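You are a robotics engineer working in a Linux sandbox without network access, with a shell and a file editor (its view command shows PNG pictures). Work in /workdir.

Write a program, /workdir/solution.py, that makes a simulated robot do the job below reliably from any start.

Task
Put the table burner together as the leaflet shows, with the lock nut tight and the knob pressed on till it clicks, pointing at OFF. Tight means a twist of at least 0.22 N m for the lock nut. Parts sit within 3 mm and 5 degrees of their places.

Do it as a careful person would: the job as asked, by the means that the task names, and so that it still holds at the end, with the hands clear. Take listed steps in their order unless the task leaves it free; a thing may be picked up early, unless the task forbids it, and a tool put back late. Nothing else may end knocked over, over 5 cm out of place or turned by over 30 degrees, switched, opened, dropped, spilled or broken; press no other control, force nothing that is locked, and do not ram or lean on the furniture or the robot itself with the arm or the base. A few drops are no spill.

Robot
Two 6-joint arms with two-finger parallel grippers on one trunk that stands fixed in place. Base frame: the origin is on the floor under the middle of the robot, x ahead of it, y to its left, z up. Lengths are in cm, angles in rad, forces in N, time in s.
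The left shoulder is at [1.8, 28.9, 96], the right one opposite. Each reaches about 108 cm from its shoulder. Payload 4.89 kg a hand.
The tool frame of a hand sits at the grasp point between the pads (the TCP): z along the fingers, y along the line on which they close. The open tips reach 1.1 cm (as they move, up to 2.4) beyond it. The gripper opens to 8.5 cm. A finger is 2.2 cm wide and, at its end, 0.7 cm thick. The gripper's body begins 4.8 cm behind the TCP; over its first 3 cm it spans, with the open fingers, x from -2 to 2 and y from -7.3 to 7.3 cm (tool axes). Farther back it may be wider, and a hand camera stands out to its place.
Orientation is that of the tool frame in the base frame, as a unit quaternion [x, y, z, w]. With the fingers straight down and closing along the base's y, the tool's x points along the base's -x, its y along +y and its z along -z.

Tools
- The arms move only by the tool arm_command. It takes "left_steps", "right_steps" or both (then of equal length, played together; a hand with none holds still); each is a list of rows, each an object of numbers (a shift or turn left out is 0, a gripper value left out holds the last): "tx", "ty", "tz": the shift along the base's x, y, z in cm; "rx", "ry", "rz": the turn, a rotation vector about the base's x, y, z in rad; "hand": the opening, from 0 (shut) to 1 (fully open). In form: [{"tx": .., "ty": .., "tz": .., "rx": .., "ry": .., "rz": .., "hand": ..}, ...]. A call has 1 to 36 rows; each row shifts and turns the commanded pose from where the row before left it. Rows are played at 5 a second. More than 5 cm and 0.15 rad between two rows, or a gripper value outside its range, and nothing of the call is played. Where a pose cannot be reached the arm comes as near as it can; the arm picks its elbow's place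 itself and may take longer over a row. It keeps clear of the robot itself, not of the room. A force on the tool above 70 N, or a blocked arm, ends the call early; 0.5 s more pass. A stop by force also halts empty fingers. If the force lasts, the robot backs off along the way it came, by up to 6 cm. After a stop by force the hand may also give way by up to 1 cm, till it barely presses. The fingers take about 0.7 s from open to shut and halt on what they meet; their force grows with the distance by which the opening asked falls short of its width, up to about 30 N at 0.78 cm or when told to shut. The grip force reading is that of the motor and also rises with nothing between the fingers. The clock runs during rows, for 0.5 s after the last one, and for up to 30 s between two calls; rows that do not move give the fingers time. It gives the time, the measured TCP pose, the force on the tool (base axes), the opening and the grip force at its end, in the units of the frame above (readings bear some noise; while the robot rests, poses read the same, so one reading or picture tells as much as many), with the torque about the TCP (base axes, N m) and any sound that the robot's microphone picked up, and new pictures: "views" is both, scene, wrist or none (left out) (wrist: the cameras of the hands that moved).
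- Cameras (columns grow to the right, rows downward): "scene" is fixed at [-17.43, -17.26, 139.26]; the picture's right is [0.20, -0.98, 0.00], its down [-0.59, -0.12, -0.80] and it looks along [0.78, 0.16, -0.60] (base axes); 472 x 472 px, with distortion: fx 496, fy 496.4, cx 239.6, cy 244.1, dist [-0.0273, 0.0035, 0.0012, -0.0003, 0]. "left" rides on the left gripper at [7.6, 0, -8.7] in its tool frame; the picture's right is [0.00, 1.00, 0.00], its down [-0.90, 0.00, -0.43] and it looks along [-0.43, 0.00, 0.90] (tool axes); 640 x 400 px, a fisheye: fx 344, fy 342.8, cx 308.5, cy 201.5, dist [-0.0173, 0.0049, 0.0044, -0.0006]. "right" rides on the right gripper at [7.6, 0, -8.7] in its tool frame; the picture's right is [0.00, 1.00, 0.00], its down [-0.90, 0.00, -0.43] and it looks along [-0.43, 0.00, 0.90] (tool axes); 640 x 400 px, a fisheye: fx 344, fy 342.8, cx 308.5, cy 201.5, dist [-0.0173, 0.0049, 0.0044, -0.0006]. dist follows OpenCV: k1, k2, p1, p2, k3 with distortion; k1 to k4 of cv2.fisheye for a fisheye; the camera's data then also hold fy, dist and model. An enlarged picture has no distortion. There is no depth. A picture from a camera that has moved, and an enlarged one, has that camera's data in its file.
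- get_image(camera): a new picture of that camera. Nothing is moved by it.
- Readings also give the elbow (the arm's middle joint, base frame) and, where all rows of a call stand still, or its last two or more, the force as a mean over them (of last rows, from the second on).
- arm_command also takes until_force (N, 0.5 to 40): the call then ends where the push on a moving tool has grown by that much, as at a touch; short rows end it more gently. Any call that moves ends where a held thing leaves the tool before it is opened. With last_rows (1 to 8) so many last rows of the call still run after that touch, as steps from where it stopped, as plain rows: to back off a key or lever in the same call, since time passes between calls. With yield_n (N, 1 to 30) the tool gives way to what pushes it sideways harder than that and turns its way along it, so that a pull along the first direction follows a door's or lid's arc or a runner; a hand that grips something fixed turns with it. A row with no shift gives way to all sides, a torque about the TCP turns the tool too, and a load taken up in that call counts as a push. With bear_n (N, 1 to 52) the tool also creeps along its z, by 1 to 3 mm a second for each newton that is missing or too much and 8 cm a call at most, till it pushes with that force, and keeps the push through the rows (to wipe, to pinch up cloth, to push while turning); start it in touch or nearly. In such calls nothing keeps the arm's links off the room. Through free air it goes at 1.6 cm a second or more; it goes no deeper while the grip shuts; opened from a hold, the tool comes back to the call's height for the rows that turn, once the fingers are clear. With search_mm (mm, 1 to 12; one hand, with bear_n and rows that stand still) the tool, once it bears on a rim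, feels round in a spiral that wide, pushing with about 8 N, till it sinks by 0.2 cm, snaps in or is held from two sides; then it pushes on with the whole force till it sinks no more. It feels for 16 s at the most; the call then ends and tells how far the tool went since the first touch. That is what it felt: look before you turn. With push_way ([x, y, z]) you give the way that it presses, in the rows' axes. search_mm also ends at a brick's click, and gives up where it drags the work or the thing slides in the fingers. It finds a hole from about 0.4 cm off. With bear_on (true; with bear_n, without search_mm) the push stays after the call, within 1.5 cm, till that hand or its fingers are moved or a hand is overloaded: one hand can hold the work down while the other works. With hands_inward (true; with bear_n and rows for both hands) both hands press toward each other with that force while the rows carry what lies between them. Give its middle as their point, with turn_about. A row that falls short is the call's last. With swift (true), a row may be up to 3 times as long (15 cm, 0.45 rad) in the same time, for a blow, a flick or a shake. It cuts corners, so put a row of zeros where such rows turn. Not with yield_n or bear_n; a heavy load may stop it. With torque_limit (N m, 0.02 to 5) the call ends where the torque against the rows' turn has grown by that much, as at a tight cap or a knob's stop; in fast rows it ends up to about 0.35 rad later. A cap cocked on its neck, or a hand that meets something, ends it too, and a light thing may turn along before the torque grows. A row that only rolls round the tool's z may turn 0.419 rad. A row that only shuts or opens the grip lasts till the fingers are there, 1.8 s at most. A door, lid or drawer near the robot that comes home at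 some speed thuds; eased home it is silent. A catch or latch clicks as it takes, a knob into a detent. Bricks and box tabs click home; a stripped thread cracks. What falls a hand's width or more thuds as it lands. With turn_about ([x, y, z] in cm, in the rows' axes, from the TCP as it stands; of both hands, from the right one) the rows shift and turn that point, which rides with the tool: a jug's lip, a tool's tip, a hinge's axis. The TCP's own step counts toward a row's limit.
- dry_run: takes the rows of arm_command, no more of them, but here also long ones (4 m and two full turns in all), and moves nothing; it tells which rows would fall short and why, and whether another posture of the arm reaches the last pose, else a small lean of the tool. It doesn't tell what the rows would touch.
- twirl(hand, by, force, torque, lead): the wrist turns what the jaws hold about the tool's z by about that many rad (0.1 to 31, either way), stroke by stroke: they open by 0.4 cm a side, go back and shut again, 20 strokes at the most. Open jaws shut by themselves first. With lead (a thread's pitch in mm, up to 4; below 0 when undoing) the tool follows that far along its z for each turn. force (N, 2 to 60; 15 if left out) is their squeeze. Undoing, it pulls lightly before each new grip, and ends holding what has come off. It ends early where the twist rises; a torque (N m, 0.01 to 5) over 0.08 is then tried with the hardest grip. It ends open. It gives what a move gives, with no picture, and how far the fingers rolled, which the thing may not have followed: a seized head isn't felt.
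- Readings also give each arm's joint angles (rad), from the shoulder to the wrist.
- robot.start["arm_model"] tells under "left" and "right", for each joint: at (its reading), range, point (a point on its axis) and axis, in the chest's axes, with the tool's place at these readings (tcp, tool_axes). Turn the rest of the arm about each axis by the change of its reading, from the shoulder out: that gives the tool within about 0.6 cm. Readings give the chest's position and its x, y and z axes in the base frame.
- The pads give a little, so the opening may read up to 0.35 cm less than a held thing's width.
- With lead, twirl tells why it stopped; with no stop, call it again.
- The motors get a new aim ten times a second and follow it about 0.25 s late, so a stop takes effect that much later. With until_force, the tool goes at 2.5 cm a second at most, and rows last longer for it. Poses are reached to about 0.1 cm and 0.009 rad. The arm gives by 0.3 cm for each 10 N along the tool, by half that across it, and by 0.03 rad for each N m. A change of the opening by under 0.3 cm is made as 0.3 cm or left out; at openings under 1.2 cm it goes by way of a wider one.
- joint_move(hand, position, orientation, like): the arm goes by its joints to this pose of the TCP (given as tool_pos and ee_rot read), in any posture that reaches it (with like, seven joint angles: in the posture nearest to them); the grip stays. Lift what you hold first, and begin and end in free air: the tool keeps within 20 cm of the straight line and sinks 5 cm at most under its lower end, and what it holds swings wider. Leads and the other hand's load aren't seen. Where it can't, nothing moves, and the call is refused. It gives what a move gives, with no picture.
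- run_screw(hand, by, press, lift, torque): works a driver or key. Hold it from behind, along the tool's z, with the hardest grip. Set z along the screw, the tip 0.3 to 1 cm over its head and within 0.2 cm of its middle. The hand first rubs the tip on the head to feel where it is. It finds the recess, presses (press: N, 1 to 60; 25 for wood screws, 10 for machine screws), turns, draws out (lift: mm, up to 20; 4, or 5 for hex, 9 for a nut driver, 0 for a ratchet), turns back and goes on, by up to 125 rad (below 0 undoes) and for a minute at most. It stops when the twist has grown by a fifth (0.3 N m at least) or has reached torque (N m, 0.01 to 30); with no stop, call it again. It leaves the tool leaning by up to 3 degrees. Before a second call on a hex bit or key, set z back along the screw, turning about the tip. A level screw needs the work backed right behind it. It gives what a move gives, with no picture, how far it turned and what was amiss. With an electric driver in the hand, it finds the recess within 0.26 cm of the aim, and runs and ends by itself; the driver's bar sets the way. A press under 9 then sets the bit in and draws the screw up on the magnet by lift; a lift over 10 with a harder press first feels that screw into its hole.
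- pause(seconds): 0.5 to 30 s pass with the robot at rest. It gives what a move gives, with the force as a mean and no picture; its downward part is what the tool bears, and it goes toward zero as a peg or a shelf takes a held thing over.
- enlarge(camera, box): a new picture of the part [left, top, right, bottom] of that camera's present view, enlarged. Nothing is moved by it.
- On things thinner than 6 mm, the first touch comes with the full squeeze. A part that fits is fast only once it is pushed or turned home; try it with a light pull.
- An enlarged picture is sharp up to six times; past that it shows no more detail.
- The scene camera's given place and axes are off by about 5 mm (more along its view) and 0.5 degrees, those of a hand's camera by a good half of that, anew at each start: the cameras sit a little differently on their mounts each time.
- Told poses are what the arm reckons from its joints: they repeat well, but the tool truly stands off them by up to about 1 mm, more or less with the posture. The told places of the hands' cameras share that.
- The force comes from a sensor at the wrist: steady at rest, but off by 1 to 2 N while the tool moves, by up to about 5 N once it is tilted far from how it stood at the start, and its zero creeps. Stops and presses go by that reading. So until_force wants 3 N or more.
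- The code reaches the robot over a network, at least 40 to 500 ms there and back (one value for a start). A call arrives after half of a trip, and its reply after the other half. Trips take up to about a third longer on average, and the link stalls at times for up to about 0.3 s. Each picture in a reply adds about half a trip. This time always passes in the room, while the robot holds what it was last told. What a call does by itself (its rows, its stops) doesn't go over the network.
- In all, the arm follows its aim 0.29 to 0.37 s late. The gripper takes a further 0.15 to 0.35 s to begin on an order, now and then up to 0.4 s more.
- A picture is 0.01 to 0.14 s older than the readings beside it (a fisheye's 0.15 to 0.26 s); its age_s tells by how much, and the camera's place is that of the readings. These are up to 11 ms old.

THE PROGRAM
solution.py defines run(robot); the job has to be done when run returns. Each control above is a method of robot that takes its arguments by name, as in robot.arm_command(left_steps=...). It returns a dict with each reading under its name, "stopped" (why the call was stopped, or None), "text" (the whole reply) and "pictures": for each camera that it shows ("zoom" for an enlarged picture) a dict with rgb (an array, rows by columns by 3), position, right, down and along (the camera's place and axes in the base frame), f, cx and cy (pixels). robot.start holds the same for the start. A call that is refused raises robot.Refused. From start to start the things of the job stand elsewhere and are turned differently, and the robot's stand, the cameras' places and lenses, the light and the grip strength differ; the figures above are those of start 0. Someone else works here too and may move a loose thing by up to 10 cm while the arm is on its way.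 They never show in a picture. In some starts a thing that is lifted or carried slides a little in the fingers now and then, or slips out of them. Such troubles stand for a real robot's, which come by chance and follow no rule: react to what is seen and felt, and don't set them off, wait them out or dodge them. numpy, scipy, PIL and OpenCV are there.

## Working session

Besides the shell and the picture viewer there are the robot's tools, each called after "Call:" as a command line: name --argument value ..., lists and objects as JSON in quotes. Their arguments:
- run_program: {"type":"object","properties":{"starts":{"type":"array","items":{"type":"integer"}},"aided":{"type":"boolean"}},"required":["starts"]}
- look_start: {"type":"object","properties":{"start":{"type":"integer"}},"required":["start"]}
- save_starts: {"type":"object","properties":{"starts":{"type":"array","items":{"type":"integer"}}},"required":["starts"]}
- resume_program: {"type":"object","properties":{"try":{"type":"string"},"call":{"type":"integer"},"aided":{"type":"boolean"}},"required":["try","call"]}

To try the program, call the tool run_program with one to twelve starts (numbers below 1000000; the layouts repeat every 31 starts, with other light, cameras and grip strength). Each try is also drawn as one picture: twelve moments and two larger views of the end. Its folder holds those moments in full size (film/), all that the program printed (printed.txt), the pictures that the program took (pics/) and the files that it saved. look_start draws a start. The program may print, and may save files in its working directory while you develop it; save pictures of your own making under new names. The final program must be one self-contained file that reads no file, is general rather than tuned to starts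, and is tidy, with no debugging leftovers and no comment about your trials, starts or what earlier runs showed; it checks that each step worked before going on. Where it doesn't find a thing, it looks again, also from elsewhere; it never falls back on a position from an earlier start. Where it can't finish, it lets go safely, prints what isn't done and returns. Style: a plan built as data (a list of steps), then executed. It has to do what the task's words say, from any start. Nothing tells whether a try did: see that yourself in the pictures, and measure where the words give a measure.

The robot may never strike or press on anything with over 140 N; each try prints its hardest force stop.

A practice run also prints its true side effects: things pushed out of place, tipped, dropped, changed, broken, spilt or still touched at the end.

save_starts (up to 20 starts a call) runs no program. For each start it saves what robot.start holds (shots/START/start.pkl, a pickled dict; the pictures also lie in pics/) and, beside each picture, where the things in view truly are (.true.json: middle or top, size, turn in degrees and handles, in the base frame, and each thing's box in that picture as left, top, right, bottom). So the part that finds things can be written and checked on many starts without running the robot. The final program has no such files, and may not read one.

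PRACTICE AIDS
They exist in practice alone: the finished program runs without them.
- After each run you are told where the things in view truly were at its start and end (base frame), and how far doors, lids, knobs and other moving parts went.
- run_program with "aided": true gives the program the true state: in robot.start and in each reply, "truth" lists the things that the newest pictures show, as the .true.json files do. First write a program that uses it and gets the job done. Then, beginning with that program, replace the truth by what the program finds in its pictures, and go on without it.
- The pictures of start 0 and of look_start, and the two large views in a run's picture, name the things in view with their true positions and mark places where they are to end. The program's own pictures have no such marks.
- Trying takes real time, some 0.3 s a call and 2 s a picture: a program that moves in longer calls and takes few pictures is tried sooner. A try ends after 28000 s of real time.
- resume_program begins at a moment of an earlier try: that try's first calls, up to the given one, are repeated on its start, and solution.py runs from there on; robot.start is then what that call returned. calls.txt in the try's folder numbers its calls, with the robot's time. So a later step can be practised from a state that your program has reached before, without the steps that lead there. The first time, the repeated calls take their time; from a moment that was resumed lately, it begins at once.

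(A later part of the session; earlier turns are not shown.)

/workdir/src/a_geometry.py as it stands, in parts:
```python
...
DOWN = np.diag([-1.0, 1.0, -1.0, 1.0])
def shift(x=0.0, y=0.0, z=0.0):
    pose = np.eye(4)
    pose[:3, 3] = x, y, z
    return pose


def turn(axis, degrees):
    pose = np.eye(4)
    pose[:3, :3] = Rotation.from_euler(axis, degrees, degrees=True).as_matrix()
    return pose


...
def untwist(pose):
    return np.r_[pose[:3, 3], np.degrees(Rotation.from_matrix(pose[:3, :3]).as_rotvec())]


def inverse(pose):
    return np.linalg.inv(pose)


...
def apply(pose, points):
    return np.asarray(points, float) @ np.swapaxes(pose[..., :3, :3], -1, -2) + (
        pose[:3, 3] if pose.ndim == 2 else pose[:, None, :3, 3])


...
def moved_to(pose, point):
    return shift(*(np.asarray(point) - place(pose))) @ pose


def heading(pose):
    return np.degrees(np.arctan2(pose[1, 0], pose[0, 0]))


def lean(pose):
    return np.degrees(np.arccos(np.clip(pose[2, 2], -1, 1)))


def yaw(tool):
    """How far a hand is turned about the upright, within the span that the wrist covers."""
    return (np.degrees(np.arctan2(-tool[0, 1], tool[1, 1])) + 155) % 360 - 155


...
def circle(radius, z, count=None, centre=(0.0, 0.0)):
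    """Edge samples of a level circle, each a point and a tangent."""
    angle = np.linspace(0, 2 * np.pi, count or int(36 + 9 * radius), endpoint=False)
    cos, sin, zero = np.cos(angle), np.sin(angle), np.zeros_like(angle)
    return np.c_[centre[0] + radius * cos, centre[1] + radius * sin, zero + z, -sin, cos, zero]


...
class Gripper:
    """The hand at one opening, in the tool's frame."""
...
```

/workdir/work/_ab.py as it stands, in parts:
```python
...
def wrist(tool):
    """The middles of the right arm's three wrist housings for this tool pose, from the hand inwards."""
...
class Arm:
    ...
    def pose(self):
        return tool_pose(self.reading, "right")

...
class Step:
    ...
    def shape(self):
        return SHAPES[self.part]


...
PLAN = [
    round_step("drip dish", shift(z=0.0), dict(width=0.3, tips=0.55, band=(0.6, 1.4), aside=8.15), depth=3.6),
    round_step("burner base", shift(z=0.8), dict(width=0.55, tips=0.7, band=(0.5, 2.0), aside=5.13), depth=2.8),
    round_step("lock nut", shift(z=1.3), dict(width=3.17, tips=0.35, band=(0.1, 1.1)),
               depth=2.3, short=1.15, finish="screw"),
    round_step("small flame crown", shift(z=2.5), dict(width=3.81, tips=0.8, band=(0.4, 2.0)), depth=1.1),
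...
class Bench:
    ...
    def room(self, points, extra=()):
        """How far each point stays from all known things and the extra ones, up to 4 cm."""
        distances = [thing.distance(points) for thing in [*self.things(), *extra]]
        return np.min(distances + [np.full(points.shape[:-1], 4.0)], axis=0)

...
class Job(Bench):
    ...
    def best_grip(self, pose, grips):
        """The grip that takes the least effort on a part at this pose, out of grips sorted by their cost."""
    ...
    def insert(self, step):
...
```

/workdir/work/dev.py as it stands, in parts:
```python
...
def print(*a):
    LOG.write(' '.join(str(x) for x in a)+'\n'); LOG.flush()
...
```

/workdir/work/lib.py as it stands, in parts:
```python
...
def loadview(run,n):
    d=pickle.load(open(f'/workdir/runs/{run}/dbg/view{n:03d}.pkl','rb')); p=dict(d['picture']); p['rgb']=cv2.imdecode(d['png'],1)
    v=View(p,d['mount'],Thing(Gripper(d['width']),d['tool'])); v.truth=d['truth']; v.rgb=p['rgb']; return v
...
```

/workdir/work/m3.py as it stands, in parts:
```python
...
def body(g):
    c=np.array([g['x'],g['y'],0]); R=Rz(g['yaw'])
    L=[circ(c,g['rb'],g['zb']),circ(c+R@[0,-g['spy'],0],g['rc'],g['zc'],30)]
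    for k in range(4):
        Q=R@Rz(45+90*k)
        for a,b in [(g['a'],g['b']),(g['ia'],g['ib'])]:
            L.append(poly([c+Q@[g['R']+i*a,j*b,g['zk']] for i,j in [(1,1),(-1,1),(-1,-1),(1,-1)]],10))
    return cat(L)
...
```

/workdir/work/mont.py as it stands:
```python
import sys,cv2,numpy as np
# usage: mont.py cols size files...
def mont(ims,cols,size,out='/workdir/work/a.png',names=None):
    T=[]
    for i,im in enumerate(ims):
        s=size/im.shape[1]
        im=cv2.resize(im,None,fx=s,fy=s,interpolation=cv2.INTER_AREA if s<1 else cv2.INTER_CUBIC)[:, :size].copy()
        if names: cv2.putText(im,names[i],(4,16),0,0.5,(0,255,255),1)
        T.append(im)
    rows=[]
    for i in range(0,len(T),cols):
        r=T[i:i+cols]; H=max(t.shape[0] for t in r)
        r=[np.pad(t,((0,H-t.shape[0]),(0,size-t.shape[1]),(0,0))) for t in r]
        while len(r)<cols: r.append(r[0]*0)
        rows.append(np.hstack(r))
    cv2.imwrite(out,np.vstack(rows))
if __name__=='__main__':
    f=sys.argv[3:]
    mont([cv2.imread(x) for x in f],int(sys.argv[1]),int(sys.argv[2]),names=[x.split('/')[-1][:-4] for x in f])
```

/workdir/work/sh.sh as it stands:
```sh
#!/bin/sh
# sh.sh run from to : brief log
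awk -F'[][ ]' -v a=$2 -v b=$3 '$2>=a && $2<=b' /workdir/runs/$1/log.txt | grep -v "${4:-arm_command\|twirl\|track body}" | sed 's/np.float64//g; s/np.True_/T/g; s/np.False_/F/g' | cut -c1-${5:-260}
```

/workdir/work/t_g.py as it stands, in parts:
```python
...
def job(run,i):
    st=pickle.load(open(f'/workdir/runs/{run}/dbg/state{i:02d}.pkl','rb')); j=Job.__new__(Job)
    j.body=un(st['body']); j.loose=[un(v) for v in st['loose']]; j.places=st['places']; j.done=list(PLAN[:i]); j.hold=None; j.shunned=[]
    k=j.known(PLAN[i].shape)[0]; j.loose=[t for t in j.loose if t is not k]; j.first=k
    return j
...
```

```bash
cd /workdir; work/sh.sh 021_start7 244 340 xxxx 260; cat work/t_g.py work/lib.py
```

```text
[244 650s] grip 3.15 (True, 0.0, 1.4, (18.73466888486722))
[245 655s]     arm_command 14  [2.61] [87.67, 7.07, 86.05] F [0.5, -0.2, 0.3] M [0.03, 0.05, 0.03] w 2.56 0.00 
[246 655s] track pan support at [88.88  7.06 74.4 ] lean 2.6 head -6.0 change [ 0.15 -0.02  0.04 -0.36 -0.62 -1.03] match 0.92 colour 1.00 0.8s ('TRUE', [91.2, 6.9, 78.1], [74.3, 82.0], 174.0, 2)
[247 658s]     arm_command 3   [88.51, 7.14, 83.61] F [1.6, -0.6, -0.3] M [0.08, 0.18, 0.03] w 2.56 0.00 
[248 660s]     arm_command 5 {'until_force': 5.0}  [89.15, 6.96, 81.88] F [0.9, -0.5, 0.2] M [0.06, 0.1, 0.05] w 2.56 0.20 
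[249 661s]     arm_command 2  [0.0] [89.15, 7.0, 81.96] F [1.5, -0.5, 2.2] M [0.03, 0.12, 0.03] w 1.20 27.90 
[250 663s]     arm_command 7   [89.14, 6.95, 84.85] F [1.4, -0.3, -2.1] M [0.04, 0.15, 0.01] w 1.20 28.10 
[251 663s] track pan support at [88.89  7.08 77.22] lean 2.9 head -4.4 change [ 0.01  0.08 -0.06  0.24  0.26  1.57] match 0.57 colour 0.85 0.7s ('TRUE', [91.3, 6.8, 79.5], [75.5, 83.5], 174.0, 5)
[251 663s] track pan support at [88.95  7.03 77.13] lean 4.0 head -7.3 change [ 0.09  0.03 -0.15  0.33  1.31 -1.3 ] match 0.56 colour 0.92 0.4s ('TRUE', [91.3, 6.8, 79.5], [75.5, 83.5], 174.0, 5)
[251 663s] track pan support at [88.75  7.12 76.04] lean 4.1 head -5.4 change [-0.07  0.1  -1.25  0.62  1.37  0.59] match 0.78 colour 1.00 0.5s ('TRUE', [91.3, 6.8, 79.5], [75.5, 83.5], 174.0, 5)
[251 663s] slide 1.20 0.70
[252 667s]     arm_command 11 {'until_force': 4.0}  [89.12, 6.96, 83.36] F [1.0, -0.2, 1.3] M [0.06, 0.15, 0.02] w 1.20 28.00 stopped in row 7 (right hand): the force on the tool changed by as much as was asked; the commanded pose now lies on the row's line, a
[253 669s]     arm_command 2  [2.61] [89.12, 6.95, 83.36] F [1.2, -0.3, 0.8] M [0.04, 0.17, 0.02] w 2.56 0.00 
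[254 671s]     arm_command 6   [87.8, 7.16, 87.13] F [1.5, -0.8, -0.1] M [0.1, 0.17, 0.03] w 2.56 0.10 
[254 671s] TROUBLE it does not sit well in the fingers
[255 673s]     arm_command 4   [86.82, 7.3, 89.98] F [1.6, -0.5, -0.7] M [0.06, 0.15, 0.02] w 2.56 0.00 
[256 677s]     arm_command 13  [8.53] [52.02, -6.03, 103.97] F [1.3, 0.2, 0.0] M [-0.02, 0.18, 0.0] w 8.51 0.10 
[257 677s] track body at [55.34 -4.98 80.  ] lean 0.0 head 0.3 change [-0.09 -0.05  0.   -0.    0.   -0.01] match 0.82 colour 1.00 0.7s ('TRUE', [55.4, -6.2, 78.8], [74.0, 83.6], 1.0, 0)
[258 680s]     arm_command 9  [8.53] [30.0, -7.02, 103.06] F [1.1, 0.1, -0.6] M [-0.01, 0.15, 0.01] w 8.51 0.00 
[259 680s] search block [([17.2, 10.9, 75.2], 0, 0.6), ([17.3, 12.1, 75.2], 0, 0.59), ([19.6, -30.6, 75.2], 0, 0.28), ([19.6, -29.5, 75.2], 0, 0.25), ([19.6, -27.9, 75.2], 0, 0.25)] 1.1s
[260 680s] track block at [16.21 12.07 74.02] lean 0.0 head 0.3 change [0.06 1.17 0.01 0.   0.   1.1 ] match 0.45 colour 0.47 0.5s 
[261 680s] track block at [16.27 12.1  74.03] lean 0.0 head -0.2 change [ 0.12 -0.02  0.01  0.    0.    0.53] match 0.49 colour 0.47 0.6s 
[262 687s]     arm_command 14  [8.53] [72.01, -6.01, 100.93] F [0.5, -0.1, 0.1] M [0.02, 0.06, 0.0] w 8.51 0.10 
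[263 687s] search block [([89.1, 0.2, 75.2], 0, 0.85), ([89.1, 0.2, 75.2], 0, 0.85), ([89.3, 1.9, 75.2], 0, 0.79), ([89.5, 3.4, 75.2], 0, 0.71), ([89.6, 5.0, 75.2], 0, 0.69)] 1.4s
[264 687s] track block at [88.14  0.47 73.98] lean 0.0 head -6.0 change [ 0.08  0.13  0.01  0.    0.   -0.02] match 0.90 colour 0.92 0.6s ('TRUE', [89.2, 0.4, 75.2], [74.0, 76.4], -6.0, 0)
[265 692s]     arm_command 7  [8.53] [80.88, 0.31, 92.43] F [1.0, -0.5, -0.4] M [0.07, 0.1, 0.03] w 8.51 0.20 
[266 692s] track block at [88.08  0.47 73.95] lean 0.0 head -6.0 change [-0.06 -0.   -0.03  0.    0.    0.02] match 0.93 colour 0.87 0.4s ('TRUE', [89.2, 0.4, 75.2], [74.0, 76.4], -6.0, 0)
[266 692s] track pan support at [88.74  7.08 74.37] lean 4.3 head -5.2 change [ 0.08  0.04 -0.08  0.46  1.3   0.72] match 0.81 colour 1.00 0.2s ('TRUE', [91.3, 6.8, 78.0], [74.0, 82.0], 174.0, 5)
[266 692s] track pan support at [88.27  2.68 74.39] lean 3.5 head -5.7 change [ 0.06  0.02 -0.06 -0.05  0.49  0.23] match 0.81 colour 1.00 0.2s ('TRUE', [90.8, 2.5, 78.1], [74.3, 82.0], 174.0, 3)
[266 692s] track pan support at [87.94 -1.75 74.47] lean 3.2 head -6.3 change [ 0.19 -0.02  0.02 -0.1   0.15 -0.36] match 0.90 colour 1.00 0.3s ('TRUE', [90.3, -1.9, 78.1], [74.3, 82.0], 174.0, 3)
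[266 692s] track pan support at [87.37 -6.13 74.38] lean 3.6 head -6.8 change [ 0.09 -0.04 -0.07  0.02  0.59 -0.84] match 0.82 colour 1.00 0.2s ('TRUE', [89.9, -6.3, 78.1], [74.3, 82.0], 174.0, 3)
[266 692s] grip 3.45 (True, 0.0, 1.4, (21.705955083842596))
[267 696s]     arm_command 7  [2.61] [87.48, 7.11, 85.94] F [1.0, -1.0, -0.2] M [0.12, 0.08, 0.06] w 2.60 0.10 
[268 696s] track pan support at [88.88  7.03 74.39] lean 4.8 head -6.0 change [ 0.14 -0.04  0.04 -0.48  0.51 -0.77] match 0.95 colour 1.00 0.6s ('TRUE', [91.3, 6.8, 78.0], [74.0, 82.0], 174.0, 5)
[269 698s]     arm_command 3   [88.67, 7.03, 83.59] F [0.8, -0.4, 0.2] M [0.04, 0.1, 0.03] w 2.60 0.10 
[270 700s]     arm_command 5 {'until_force': 5.0}  [89.39, 6.96, 81.89] F [1.2, -0.8, 0.0] M [0.12, 0.13, 0.05] w 2.56 0.10 
[271 702s]     arm_command 2  [0.0] [89.39, 6.97, 81.9] F [1.3, -0.4, 0.1] M [0.09, 0.12, 0.04] w 1.20 28.20 
[272 704s]     arm_command 7   [89.4, 6.98, 84.82] F [1.1, -0.4, -2.6] M [0.06, 0.07, 0.03] w 1.20 27.80 
[273 704s] track pan support at [88.85  7.05 77.37] lean 4.6 head -6.2 change [-0.05  0.02  0.06  0.01 -0.23 -0.12] match 0.84 colour 1.00 0.7s ('TRUE', [91.3, 6.8, 81.0], [77.0, 85.0], 174.0, 5)
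[273 704s] slide -0.09 0.84
[274 709s]     arm_command 14  [1.8] [62.47, 4.05, 90.9] F [1.4, -0.4, -0.2] M [0.06, 0.16, -0.04] w 1.77 0.20 
[275 711s]     arm_command 2  [0.0] [62.52, 4.02, 90.91] F [1.3, -0.1, -0.6] M [0.0, 0.13, -0.05] w 0.00 23.10 
[275 711s] DROP at share 0.52 [62.52  4.02 90.91] w 0.00
[275 711s] TROUBLE dropped for a test
[276 712s]     arm_command 4   [61.5, 4.66, 93.66] F [1.2, -0.4, -1.5] M [0.02, 0.06, -0.04] w 0.00 23.00 
[277 716s]     arm_command 9  [8.53] [51.93, -5.97, 104.01] F [1.1, 0.2, -0.4] M [0.0, 0.17, 0.0] w 8.51 0.00 
[278 716s] track body at [55.41 -5.   80.  ] lean 0.0 head 0.3 change [-0.02 -0.07  0.   -0.    0.   -0.  ] match 0.83 colour 1.00 0.7s ('TRUE', [55.4, -6.2, 78.8], [74.0, 83.6], 1.0, 0)
[279 720s]     arm_command 9  [8.53] [30.03, -7.0, 103.01] F [1.1, 0.0, -0.3] M [0.02, 0.15, 0.01] w 8.51 0.00 
[280 720s] search block [([17.2, 10.5, 75.2], 0, 0.58), ([17.2, 12.1, 75.2], 0, 0.58), ([19.6, -30.6, 75.2], 0, 0.3), ([19.6, -28.9, 75.2], 0, 0.23), ([19.8, 17.6, 75.2], 0, 0.21)] 0.9s
[281 720s] track block at [16.26 10.53 74.01] lean 0.0 head -0.4 change [0.16 0.   0.01 0.   0.   0.41] match 0.48 colour 0.53 0.5s 
[282 720s] track block at [16.27 12.07 74.01] lean 0.0 head -0.2 change [ 0.15 -0.03  0.01  0.    0.    0.6 ] match 0.53 colour 0.47 0.6s 
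[283 726s]     arm_command 14  [8.53] [72.03, -6.05, 100.98] F [0.3, 0.2, -0.2] M [-0.02, 0.02, 0.0] w 8.51 0.00 
[284 726s] search block [([89.1, 0.2, 75.2], 0, 0.9), ([89.1, 0.2, 75.2], 0, 0.9), ([89.1, 0.2, 75.2], 0, 0.89), ([89.3, 2.0, 75.2], 0, 0.78), ([89.4, 3.4, 75.2], 0, 0.71)] 1.4s
[285 726s] track block at [88.14  0.49 73.96] lean 0.0 head -6.0 change [ 0.1   0.16 -0.02  0.    0.    0.05] match 0.91 colour 0.92 0.6s ('TRUE', [89.2, 0.4, 75.2], [74.0, 76.4], -6.0, 0)
[286 730s]     arm_command 7  [8.53] [80.84, 0.36, 92.38] F [1.3, -0.6, -0.7] M [0.09, 0.14, 0.03] w 8.51 0.00 
[287 730s] track block at [88.08  0.47 73.94] lean 0.0 head -6.0 change [-0.05 -0.03 -0.02  0.    0.   -0.  ] match 0.96 colour 0.93 0.4s ('TRUE', [89.2, 0.4, 75.2], [74.0, 76.4], -6.0, 0)
[287 730s] track pan support at [88.68  7.   74.44] lean 2.9 head -5.4 change [ 0.02 -0.04 -0.01 -0.41 -0.11  0.6 ] match 0.22 colour 0.08 0.3s ('TRUE', [90.8, 2.5, 78.1], [74.3, 82.0], 174.0, 3)
[287 730s] track pan support at [88.28  2.67 74.37] lean 3.6 head -5.7 change [ 0.07  0.01 -0.07 -0.14  0.56  0.27] match 0.79 colour 1.00 0.3s ('TRUE', [90.8, 2.5, 78.1], [74.3, 82.0], 174.0, 3)
[287 730s] track pan support at [87.9  -1.74 74.44] lean 3.2 head -6.4 change [ 0.15 -0.02  0.01 -0.02  0.2  -0.4 ] match 0.90 colour 1.00 0.3s ('TRUE', [90.3, -1.9, 78.1], [74.3, 82.0], 174.0, 3)
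[287 730s] track pan support at [87.37 -6.13 74.37] lean 3.4 head -6.7 change [ 0.09 -0.04 -0.07  0.05  0.42 -0.7 ] match 0.84 colour 1.00 0.3s ('TRUE', [89.9, -6.3, 78.1], [74.3, 82.0], 174.0, 3)
[288 736s]     arm_command 12  [8.53] [65.51, 3.82, 112.88] F [0.3, -0.2, -0.7] M [0.06, 0.07, -0.02] w 8.51 0.10 
[289 736s] change at [74.24 -0.13 74.  ]
[290 740s]     arm_command 12  [8.53] [70.29, 1.68, 90.62] F [0.9, -0.1, 0.0] M [0.01, 0.11, 0.0] w 8.51 0.10 
[292 744s]     arm_command 15  [8.53] [71.76, -3.74, 90.64] F [0.0, 0.5, -0.1] M [-0.04, 0.01, 0.0] w 8.51 0.10 
[293 744s] search pan support [([75.3, 1.5, 76.4], 54, 0.66), ([75.5, 1.7, 75.9], 58, 0.62), ([74.7, 1.8, 76.3], 41, 0.56), ([74.3, 2.2, 75.4], 56, 0.47), ([74.6, 1.9, 77.3], 75, 0.46)] 12.5s
[293 744s] fallen [([75.4, 1.5, 76.2], 54, 0.65, T, [1.0, 1.0]), ([75.5, 1.8, 75.9], 58, 0.62, F, [1.0, 1.0]), ([74.7, 1.8, 76.3], 42, 0.56, F, [1.0, 1.0]), ([74.3, 2.3, 75.2], 57, 0.51, F, [1.0, 1.0]), ([74.6, 2.0, 77.2], 75, 0.49, F, [0.9, 0.8])]
[293 744s] change at [91.44  5.07 76.3 ]
[294 764s]     arm_command 15  [8.53] [81.5, 3.27, 92.93] F [0.9, -0.4, -0.5] M [0.06, 0.12, -0.01] w 8.51 0.10 
[296 768s]     arm_command 15  [8.53] [84.19, -0.99, 92.97] F [0.2, -0.3, 0.0] M [0.04, 0.02, 0.01] w 8.51 0.00 
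[297 768s] search pan support [([86.2, 4.1, 79.2], 168, 0.39), ([89.1, 7.3, 76.2], 119, 0.35), ([88.1, 4.3, 79.3], 162, 0.34), ([88.4, 3.9, 78.0], 73, 0.33), ([87.5, 3.1, 81.8], 105, 0.32)] 16.0s
[297 768s] fallen [([86.2, 4.1, 79.2], 168, 0.57, T, [0.2, 0.0]), ([89.1, 7.4, 76.0], 118, 0.46, F, [0.0, 0.0]), ([88.1, 4.2, 79.1], 163, 0.41, T, [0.1, 0.1]), ([88.3, 2.9, 78.6], 71, 0.39, F, [0.2, 0.2]), ([88.2, 2.8, 81.1], 110, 0.43, T, [1.0, 0.1])]
[297 768s] change at [70.24  6.27 74.  ]
[298 792s]     arm_command 15  [8.53] [66.25, 7.05, 90.61] F [0.7, -0.7, 0.0] M [0.12, 0.1, 0.01] w 8.51 0.10 
[300 796s]     arm_command 15  [8.53] [67.72, 2.69, 90.62] F [0.4, 0.7, -0.3] M [-0.1, 0.05, 0.0] w 8.51 0.00 
[301 796s] search pan support [([75.3, 1.5, 76.3], 53, 0.74), ([74.7, 1.7, 76.2], 42, 0.57), ([74.3, 1.9, 76.8], 85, 0.46), ([71.8, 3.2, 77.1], 137, 0.46), ([74.6, 1.8, 77.2], 81, 0.45)] 16.1s
[301 796s] fallen [([75.3, 1.5, 76.3], 53, 0.75, T, [1.0, 1.0]), ([74.7, 1.8, 76.3], 42, 0.61, F, [1.0, 1.0]), ([74.6, 1.8, 76.8], 80, 0.46, F, [1.0, 0.8]), ([71.8, 3.2, 77.3], 130, 0.48, T, [1.0, 0.8]), ([74.6, 1.8, 77.2], 80, 0.46, T, [0.8, 0.8])]
[301 796s] FOUND [75.3   1.46 76.28] lean 53 0.75 ('TRUE', [74.8, 1.8, 75.0], 53)
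[301 796s] grip 2.16 (True, 0.0, 1.4, (11.145284714397947))
[302 820s]     arm_command 15  [2.61] [76.79, 0.9, 83.69] F [-0.3, 0.0, 0.3] M [0.0, -0.04, 0.01] w 2.60 0.20 
[303 820s] track pan support at [70.91  3.6  74.45] lean 52.6 head -24.7 change [ 0.13  0.05 -0.11  0.1  -0.49  1.31] match 0.94 colour 0.85 0.7s ('TRUE', [74.8, 1.8, 75.0], [70.1, 80.0], 155.0, 53)
[304 822s]     arm_command 3   [76.31, 1.09, 81.14] F [-0.1, -0.2, 0.1] M [0.03, 0.0, 0.0] w 2.60 0.00 
[305 824s]     arm_command 5 {'until_force': 5.0}  [75.87, 1.27, 79.3] F [0.6, -0.3, -0.1] M [0.06, 0.09, 0.02] w 2.60 0.10 
[306 826s]     arm_command 2  [0.0] [75.87, 1.26, 79.3] F [0.3, -1.1, 0.5] M [0.1, 0.05, 0.02] w 1.20 27.90 
[307 828s]     arm_command 7   [75.87, 1.23, 82.27] F [0.2, -0.4, -2.1] M [0.06, 0.03, -0.02] w 1.20 27.70 
[308 828s] track pan support at [70.98  3.56 77.4 ] lean 52.5 head -25.2 change [ 0.05  0.02  0.04  0.01  0.03 -0.35] match 0.94 colour 1.00 0.6s ('TRUE', [74.9, 1.7, 78.0], [73.0, 82.9], 155.0, 53)
[308 828s] slide 0.01 0.94
[309 833s]     arm_command 18   [47.5, 2.83, 90.37] F [1.0, -0.1, -1.9] M [-0.04, 0.1, -0.11] w 1.20 28.00 
[310 833s] track body at [55.42 -4.94 80.  ] lean 0.0 head 0.3 change [-0.01 -0.02  0.   -0.    0.   -0.03] match 0.81 colour 1.00 0.5s ('TRUE', [55.4, -6.2, 78.8], [74.0, 83.6], 1.0, 0)
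[311 833s] track pan support at [47.85  2.45 83.15] lean 0.3 head -44.6 change [-0.02 -0.01  0.05 -0.01 -0.13  0.08] match 0.90 colour 1.00 0.4s ('TRUE', [49.4, 0.9, 86.9], [83.1, 90.6], 135.0, 1)
[312 836s]     arm_command 3 {'until_force': 5.0}  [47.71, 2.78, 89.77] F [1.1, -0.4, -2.2] M [-0.02, 0.11, -0.09] w 1.20 28.20 
[313 837s]     arm_command 2   [47.71, 2.79, 89.78] F [0.7, -0.1, -2.2] M [-0.05, 0.06, -0.09] w 1.20 27.30 
[314 837s] track pan support at [48.05  2.42 82.56] lean 0.3 head -44.7 change [-0.01 -0.06 -0.   -0.19  0.05 -0.15] match 0.90 colour 1.00 0.5s ('TRUE', [49.6, 0.9, 86.3], [82.5, 90.0], 135.0, 1)
[315 839s]     arm_command 3 {'until_force': 5.0}  [47.58, 2.73, 89.32] F [1.5, 0.0, -2.1] M [-0.04, 0.14, -0.13] w 1.20 27.20 
[316 841s]     arm_command 9 {'until_force': 5.0}  [47.66, 2.85, 88.96] F [1.4, 0.0, 0.1] M [-0.05, 0.09, -0.11] w 1.20 28.00 stopped in row 4 (right hand): the force on the tool changed by as much as was asked; the commanded pose now lies on the row's line, a
[316 841s] gap 1.73
[317 858s]     arm_command 2 {'bear_n': 10, 'search_mm': 4, 'push_way': [0, 0, -1]}  [47.93, 2.34, 88.44] F [3.0, -0.7, 5.6] M [-0.11, 0.06, -0.15] w 1.20 28.50 the right tool went since the first touch: [0.29, -0.48, -0.51]
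[317 858s] gap after search 1.21
[317 858s] TROUBLE it does not go into its place
[318 860s]     arm_command 4   [47.91, 2.28, 91.09] F [0.5, -0.4, -2.7] M [-0.05, 0.01, -0.08] w 1.20 27.90 
[319 860s] track pan support at [48.27  1.96 83.87] lean 0.2 head -45.8 change [-0.06  0.09  0.    0.37  0.22 -0.19] match 0.50 colour 1.00 0.6s ('TRUE', [49.5, 0.7, 87.5], [83.2, 91.8], 135.0, 12)
[319 860s] track pan support at [47.64  2.54 84.18] lean 6.5 head -45.7 change [-0.93  0.04  0.31  0.15  6.57 -0.06] match 0.88 colour 1.00 0.3s ('TRUE', [49.5, 0.7, 87.5], [83.2, 91.8], 135.0, 12)
[320 863s]     arm_command 5   [47.75, 2.73, 90.08] F [1.3, 0.1, -1.8] M [-0.05, 0.13, -0.14] w 1.20 27.90 
[321 863s] track body at [55.36 -4.93 80.  ] lean 0.0 head 0.3 change [-0.07  0.    0.   -0.    0.    0.  ] match 0.81 colour 1.00 0.7s ('TRUE', [55.4, -6.2, 78.8], [74.0, 83.6], 1.0, 0)
[322 863s] track pan support at [48.    2.44 83.18] lean 0.2 head -44.6 change [-0.01 -0.03  0.01 -0.05  0.09  0.02] match 0.88 colour 1.00 0.6s ('TRUE', [49.6, 0.9, 86.7], [82.7, 90.8], 136.0, 6)
[323 866s]     arm_command 3 {'until_force': 5.0}  [47.77, 2.68, 89.45] F [0.8, -0.2, -1.9] M [-0.01, 0.07, -0.09] w 1.20 27.60 
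[324 867s]     arm_command 2   [47.78, 2.68, 89.45] F [0.9, 0.0, -1.7] M [-0.01, 0.09, -0.11] w 1.20 27.70 
[325 867s] track pan support at [48.1   2.38 82.61] lean 0.4 head -44.9 change [ 0.02  0.01  0.06  0.06 -0.03  0.04] match 0.89 colour 1.00 0.6s ('TRUE', [49.7, 0.8, 86.1], [82.1, 90.2], 136.0, 6)
[326 870s]     arm_command 3 {'until_force': 5.0}  [47.7, 2.75, 88.92] F [1.1, 0.2, -2.5] M [-0.1, 0.06, -0.15] w 1.20 28.20 
[327 871s]     arm_command 9 {'until_force': 5.0}  [47.76, 2.71, 88.46] F [1.5, -1.1, -0.2] M [-0.01, 0.01, -0.07] w 1.20 27.80 stopped in row 4 (right hand): the force on the tool changed by as much as was asked; the commanded pose now lies on the row's line,
[327 871s] gap 1.61
[328 889s]     arm_command 2 {'bear_n': 10, 'search_mm': 4, 'push_way': [0, 0, -1]}  [48.27, 2.29, 87.88] F [-2.9, -1.8, 1.6] M [-0.11, 0.26, -0.08] w 1.20 28.40 the right tool went since the first touch: [0.54, -0.46, -0.6]
[328 889s] gap after search 1.03
[328 889s] TROUBLE it does not go into its place
[329 890s]     arm_command 4   [48.43, 2.27, 90.8] F [0.6, 0.4, -2.8] M [-0.14, -0.01, -0.15] w 1.20 27.80 
[330 890s] track pan support at [48.74  1.99 83.99] lean 0.5 head -44.4 change [ 0.03  0.04  0.03  0.57 -0.08  0.05] match 0.68 colour 1.00 0.4s ('TRUE', [50.0, 0.8, 87.4], [82.8, 92.0], 136.0, 19)
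[330 890s] track pan support at [48.36  2.34 84.25] lean 3.9 head -44.1 change [-0.49  0.03  0.3   0.48  3.79  0.34] match 0.79 colour 1.00 0.2s ('TRUE', [50.0, 0.8, 87.4], [82.8, 92.0], 136.0, 19)
[331 893s]     arm_command 5   [47.83, 2.75, 89.68] F [1.2, 0.1, -1.6] M [-0.02, 0.13, -0.16] w 1.20 27.30 
[332 893s] track body at [55.41 -4.92 80.  ] lean 0.0 head 0.4 change [-0.02  0.01  0.   -0.   -0.    0.07] match 0.83 colour 0.92 0.8s ('TRUE', [55.4, -6.2, 78.8], [74.0, 83.6], 1.0, 0)
[333 893s] track pan support at [48.07  2.5  83.15] lean 0.1 head -44.6 change [ 0.01  0.02  0.01 -0.04 -0.03  0.03] match 0.76 colour 1.00 0.5s ('TRUE', [49.5, 1.1, 86.4], [82.0, 90.9], 136.0, 15)
[333 893s] track pan support at [47.9   2.66 83.25] lean 1.6 head -44.4 change [-0.22  0.02  0.11  0.16  1.45  0.2 ] match 0.76 colour 1.00 0.3s ('TRUE', [49.5, 1.1, 86.4], [82.0, 90.9], 136.0, 15)
[334 897s]     arm_command 3 {'until_force': 5.0}  [47.74, 2.67, 89.13] F [1.3, -0.1, -1.8] M [-0.03, 0.13, -0.16] w 1.20 27.80 
[335 898s]     arm_command 2   [47.74, 2.67, 89.14] F [1.2, -0.1, -2.1] M [-0.05, 0.1, -0.15] w 1.20 27.40 
[336 898s] track pan support at [47.97  2.42 82.6 ] lean 0.2 head -44.6 change [-0.01 -0.01 -0.01 -0.2   0.05 -0.03] match 0.80 colour 1.00 0.6s ('TRUE', [49.4, 1.0, 85.9], [81.4, 90.4], 136.0, 15)
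[336 898s] track pan support at [47.83  2.64 82.71] lean 1.8 head -42.7 change [-0.27  0.05  0.1   0.39  1.68  1.9 ] match 0.82 colour 1.00 0.3s ('TRUE', [49.4, 1.0, 85.9], [81.4, 90.4], 136.0, 15)
[337 900s]     arm_command 3 {'until_force': 5.0}  [47.75, 2.66, 88.6] F [0.7, 0.0, -2.3] M [-0.07, 0.03, -0.11] w 1.20 27.40 
[338 902s]     arm_command 9 {'until_force': 5.0}  [47.79, 2.67, 88.0] F [1.2, -0.8, 0.7] M [0.02, 0.11, -0.1] w 1.20 28.10 stopped in row 5 (right hand): the force on the tool changed by as much as was asked; the commanded pose now lies on the row's line, as 
[338 902s] gap 1.46
[339 920s]     arm_command 2 {'bear_n': 10, 'search_mm': 4, 'push_way': [0, 0, -1]}  [48.42, 2.15, 87.45] F [-0.7, -4.0, 7.8] M [-0.22, 0.19, -0.13] w 1.20 27.60 the right tool went since the first touch: [0.64, -0.53, -0.53]
[339 920s] gap after search 0.91
[339 920s] TROUBLE it does not go into its place
[340 921s]     arm_command 4   [48.39, 2.23, 90.16] F [1.0, -0.5, -2.3] M [-0.03, 0.07, -0.12] w 1.20 27.80 
import sys,time; t0=time.time(); sys.path.insert(0,'/workdir/work')
from lib import *
print('import',time.time()-t0,[len(s.grips) for s in PLAN])
def job(run,i):
    st=pickle.load(open(f'/workdir/runs/{run}/dbg/state{i:02d}.pkl','rb')); j=Job.__new__(Job)
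    j.body=un(st['body']); j.loose=[un(v) for v in st['loose']]; j.places=st['places']; j.done=list(PLAN[:i]); j.hold=None; j.shunned=[]
    k=j.known(PLAN[i].shape)[0]; j.loose=[t for t in j.loose if t is not k]; j.first=k
    return j
class Stop(Exception): pass
def chain(j,step,thing,log=True):
    """simulate pick/set_down chain"""
    out=[]
    for n in range(5):
        t0=time.time(); g,e=j.best_grip(thing.pose,step.grips)
        if not g: out.append('NO GRIP'); return out,None
        T=thing.pose@g.tool; out.append('grip(w%.1f fits %d cost %.0f eff %.0f tilt %.0f yaw %.0f %.1fs)'%(g.width,g.fits,g.cost,e,lean(T@DOWN),yaw(T),time.time()-t0))
        if g.fits: return out,n
        j.grip=g; j.hold=Thing(step.shape,inverse(g.tool)); got=[]
        def trav(goal,**k): got.append(shift(z=-3)@goal@j.hold.pose); raise Stop
        j.travel=trav; t0=time.time()
        try: j.set_down(step)
        except Stop: thing=Thing(step.shape,got[0]); out.append('down(%s lean %.0f %.1fs)'%(thing.middle().round(),lean(thing.pose),time.time()-t0))
        except Trouble as e: out.append(str(e)); return out,None
        finally: j.hold=None
    return out,None
import lib; lib.note=lambda *a:None
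if __name__=='__main__':
  for run,i in [('020_start5',2),('020_start5',3),('020_start5',4),('020_start9',7),('020_start9',5),('020_start9',6),('020_start9',1),('020_start9',0),('020_start9',9)]:
    j=job(run,i); step=PLAN[i]
    for roll,ang in [(90,0),(90,70),(180,0),(-90,200)]:
        if step.shape.radius>3 and step.shape.symmetric and roll!=180: continue
        th=Thing(step.shape,shift(*(j.first.middle()[:2] if step.shape.symmetric else (76,-5)),j.table)@resting(step.shape,turn('z',ang)@turn('x',roll)))
        o,n=chain(j,step,th); print(step.part,roll,ang,n,' '.join(o))
import pickle,json,glob,time
src=''.join(open(f).read() for f in sorted(glob.glob('/workdir/src/[a-z]_*.py')))
exec(compile(src,'/workdir/work/_ab.py','exec')); open('/workdir/work/_ab.py','w').write(src)
from mont import mont
np.set_printoptions(precision=2,suppress=True,linewidth=170)
def toolpose(p,q):
    T=np.eye(4); T[:3,:3]=Rotation.from_quat(q).as_matrix(); T[:3,3]=p; return T
def overlay(view,things,others=(),im=None,k=1):
    if im is None: im=cv2.resize((255*(view.image[...,::-1]/255)**.75).astype(np.uint8),None,fx=k,fy=k,interpolation=cv2.INTER_CUBIC)
    for t in things:
        for u in view.project(apply(t.pose,visible_edges(view,t,others)[:,:3])):
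            u=np.round((u+.5)*k-.5).astype(int); cv2.circle(im,tuple(map(int,u)),1,(0,255,0),-1)
    return im
def truth(s):
    T={}
    for c in ['scene','left','right']:
        for x in json.load(open(f'/workdir/shots/{s}/pics/000_{c}.true.json'))['things']:
            if x['name']=='pan support': T.setdefault('sup',{})[round(x['centre'][1])]=x
            else: T[x['name']]=x
    return T
def loadview(run,n):
    d=pickle.load(open(f'/workdir/runs/{run}/dbg/view{n:03d}.pkl','rb')); p=dict(d['picture']); p['rgb']=cv2.imdecode(d['png'],1)
    v=View(p,d['mount'],Thing(Gripper(d['width']),d['tool'])); v.truth=d['truth']; v.rgb=p['rgb']; return v
def note(*a): print(*a)
un=lambda p: Thing(SHAPES[p[0]],p[1],p[2])
def nm(shape): return next(k for k,v in SHAPES.items() if v is shape)
```

```bash
cd /workdir; cat work/t_v.py; ls runs/021_start7/dbg | grep -E "^(31|32)"; python3 - <<'E'
import cv2,numpy as np
ims=[cv2.imread('/workdir/runs/021_start7/dbg/%s_pan_support.jpg'%n) for n in ('314','325','273')]
print([i.shape for i in ims])
h=max(i.shape[0] for i in ims)
cv2.imwrite('/workdir/work/a.png',np.hstack([cv2.copyMakeBorder(i,0,h-i.shape[0],0,4,0) for i in ims]))
E
```

```text
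import sys; sys.path.insert(0,'/workdir/work')
from lib import *
ims=[];names=[]
for a in sys.argv[2:]:
    run,ns=a.split(':')
    for n in ns.split(','):
        v=loadview(run,int(n)); ims.append(v.rgb[...,::-1]); names.append(run+':'+n)
mont(ims,int(sys.argv[1]),640,names=names)
310_body.jpg
311_pan_support.jpg
314_pan_support.jpg
319_pan_support.jpg
321_body.jpg
322_pan_support.jpg
325_pan_support.jpg
[(640, 640, 3), (640, 640, 3), (640, 640, 3)]
```

View /workdir/work/a.png

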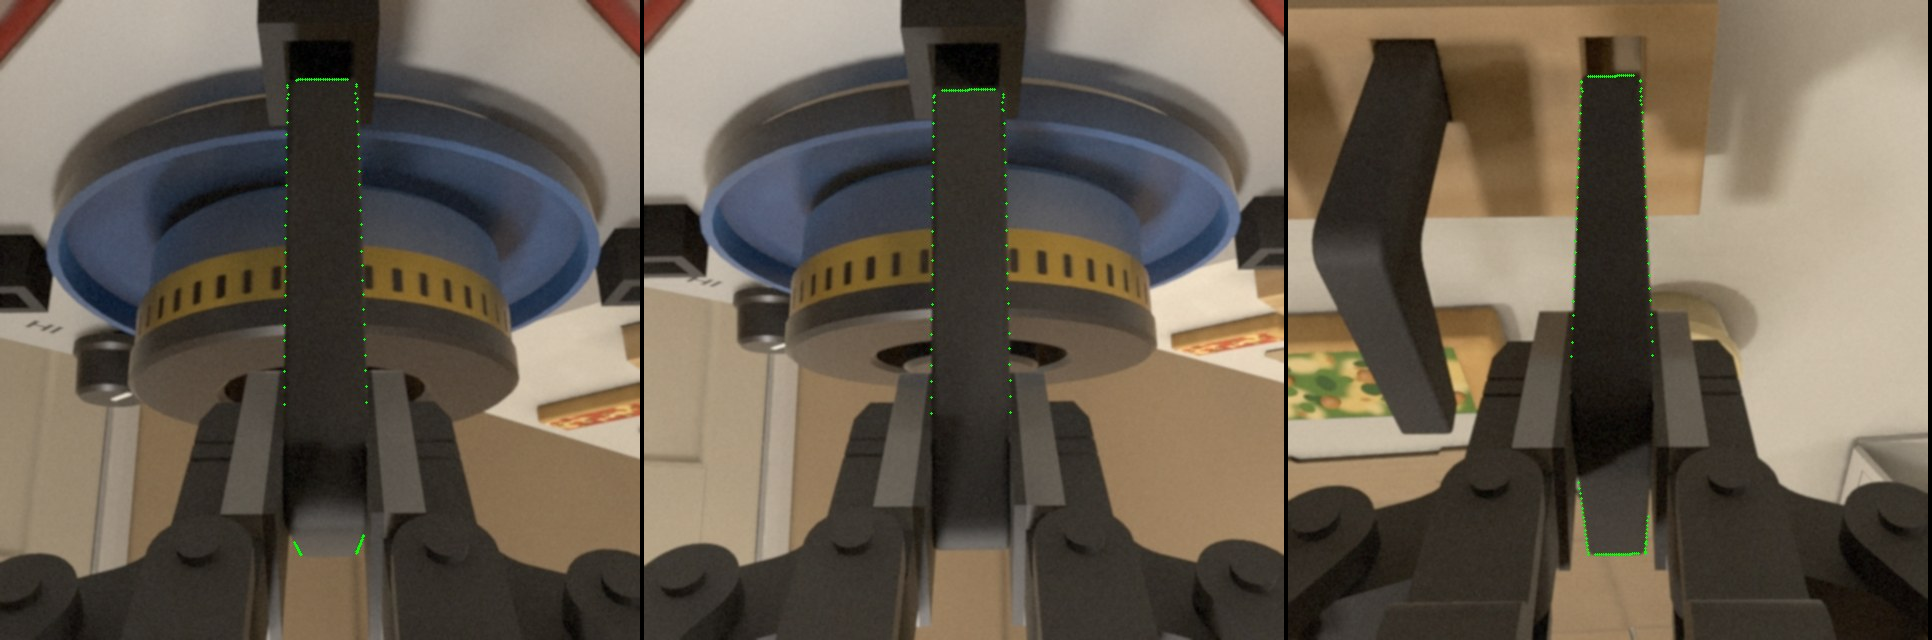

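```bash
cd /workdir; cat > work/t_x.py <<'E'
import sys; sys.path.insert(0,'/workdir/work')
from t_g import *
j=job('021_start17',3)
v=loadview('021_start17',155); T=v.hand.pose.copy(); print(untwist(T), lean(T@DOWN), yaw(T))
T=moved_to(T,(37.06,1.35,78.49))
for name,P in [('skin',apply(T,Gripper(5.2).skin))]+[('ring%d'%z,apply(T,circle(3.75,-z,40)[:,:3])) for z in (5,6,7,8,9,10,11,12,14)]:
    r=j.room(P); k=r.argmin(); print(name,r.min().round(2),P[k],apply(inverse(T),P[k]))
print(j.body.pose[:3,3],heading(j.body.pose))
for p in [(28.0,3.15,80.33),(30.7,1.63,78.67)]:
    print(wrist(shift(*p)@turn('y',-45)@DOWN))
j=job('021_start2',9); step=PLAN[9]; print(j.places)
fits=[g for g in step.grips if g.fits]
for (lie,d),spot in product(step.shape.lies[:2],j.places):
    print(spot,[ (a,round(j.best_grip(shift(*spot[:2],j.table)@turn('z',a)@lie,fits)[1],1)) for a in range(0,360,20) if np.isfinite(j.best_grip(shift(*spot[:2],j.table)@turn('z',a)@lie,fits)[1])])
E
python3 work/t_x.py
```

```text
import 3.4394283294677734 [384, 2400, 6696, 8160, 7728, 4224, 2784, 8208, 2598, 2598, 2598, 2598]
[  38.81    1.48   80.29   -0.   -135.08   -0.15] 44.92249003995595 -0.04378714695721442
skin 0.85 [44.62  1.34 80.83] [-3.7 -0.  -7. ]
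ring5 2.2 [43.25  1.34 79.38] [-3.75  0.   -5.  ]
ring6 1.49 [43.95  1.34 80.09] [-3.75  0.   -6.  ]
ring7 0.82 [44.66  1.34 80.8 ] [-3.75  0.   -7.  ]
ring8 1.52 [45.36  1.34 81.51] [-3.75  0.   -8.  ]
ring9 1.36 [46.07  1.34 82.21] [-3.75  0.   -9.  ]
ring10 1.14 [46.78  1.33 82.92] [ -3.75   0.   -10.  ]
ring11 1.85 [47.48  1.33 83.63] [ -3.75   0.   -11.  ]
ring12 2.56 [48.19  1.33 84.34] [ -3.75   0.   -12.  ]
ring14 3.97 [49.6   1.33 85.75] [ -3.75   0.   -14.  ]
[57.19 -6.28 79.99] 1.803220076618984
[[ 10.89   3.15  97.44]
 [  7.22  -5.4   93.78]
 [ 19.45 -10.64  93.78]]
[[ 13.59   1.63  95.78]
 [  9.41  -6.44  91.61]
 [ 21.23 -12.55  91.61]]
[array([34.25,  3.66, 73.95]), array([ 28.77, -14.93,  73.92]), array([ 76.63, -10.62,  73.92]), array([77.18,  3.9 , 73.96])]
[34.25  3.66 73.95] [(0, np.float64(8.0)), (20, np.float64(7.6)), (40, np.float64(7.2)), (320, np.float64(8.8)), (340, np.float64(8.4))]
[ 28.77 -14.93  73.92] [(40, np.float64(7.3))]
[ 76.63 -10.62  73.92] [(20, np.float64(7.1)), (40, np.float64(9.3))]
[77.18  3.9  73.96] [(0, np.float64(63.6)), (20, np.float64(7.6)), (40, np.float64(7.3))]
[34.25  3.66 73.95] [(140, np.float64(8.6)), (160, np.float64(8.3)), (180, np.float64(8.0)), (200, np.float64(62.9))]
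[ 28.77 -14.93  73.92] [(220, np.float64(7.1))]
[ 76.63 -10.62  73.92] [(160, np.float64(8.9)), (180, np.float64(7.4)), (200, np.float64(62.5)), (220, np.float64(9.5))]
[77.18  3.9  73.96] [(180, np.float64(8.0)), (200, np.float64(7.7))]
```

```bash
cd /workdir; ls runs/021_start17 runs/021_start17/film; python3 - <<'E'
import cv2,glob,numpy as np
fs=sorted(glob.glob('/workdir/runs/021_start17/film/*'))
ims=[cv2.imread(f) for f in fs[5:11]]
print([i.shape for i in ims])
cv2.imwrite('/workdir/work/a.png',np.vstack([np.hstack(ims[:3]),np.hstack(ims[3:])]))
E
```

```text
runs/021_start17:
calls.txt
dbg
film
film.png
log.txt
pics
printed.txt
solution.py

runs/021_start17/film:
00_0s.png
01_27s.png
02_69s.png
03_95s.png
04_123s.png
05_157s.png
06_287s.png
07_437s.png
08_558s.png
09_700s.png
10_970s.png
11_1093s.png
[(400, 640, 3), (400, 640, 3), (400, 640, 3), (400, 640, 3), (400, 640, 3), (400, 640, 3)]
```

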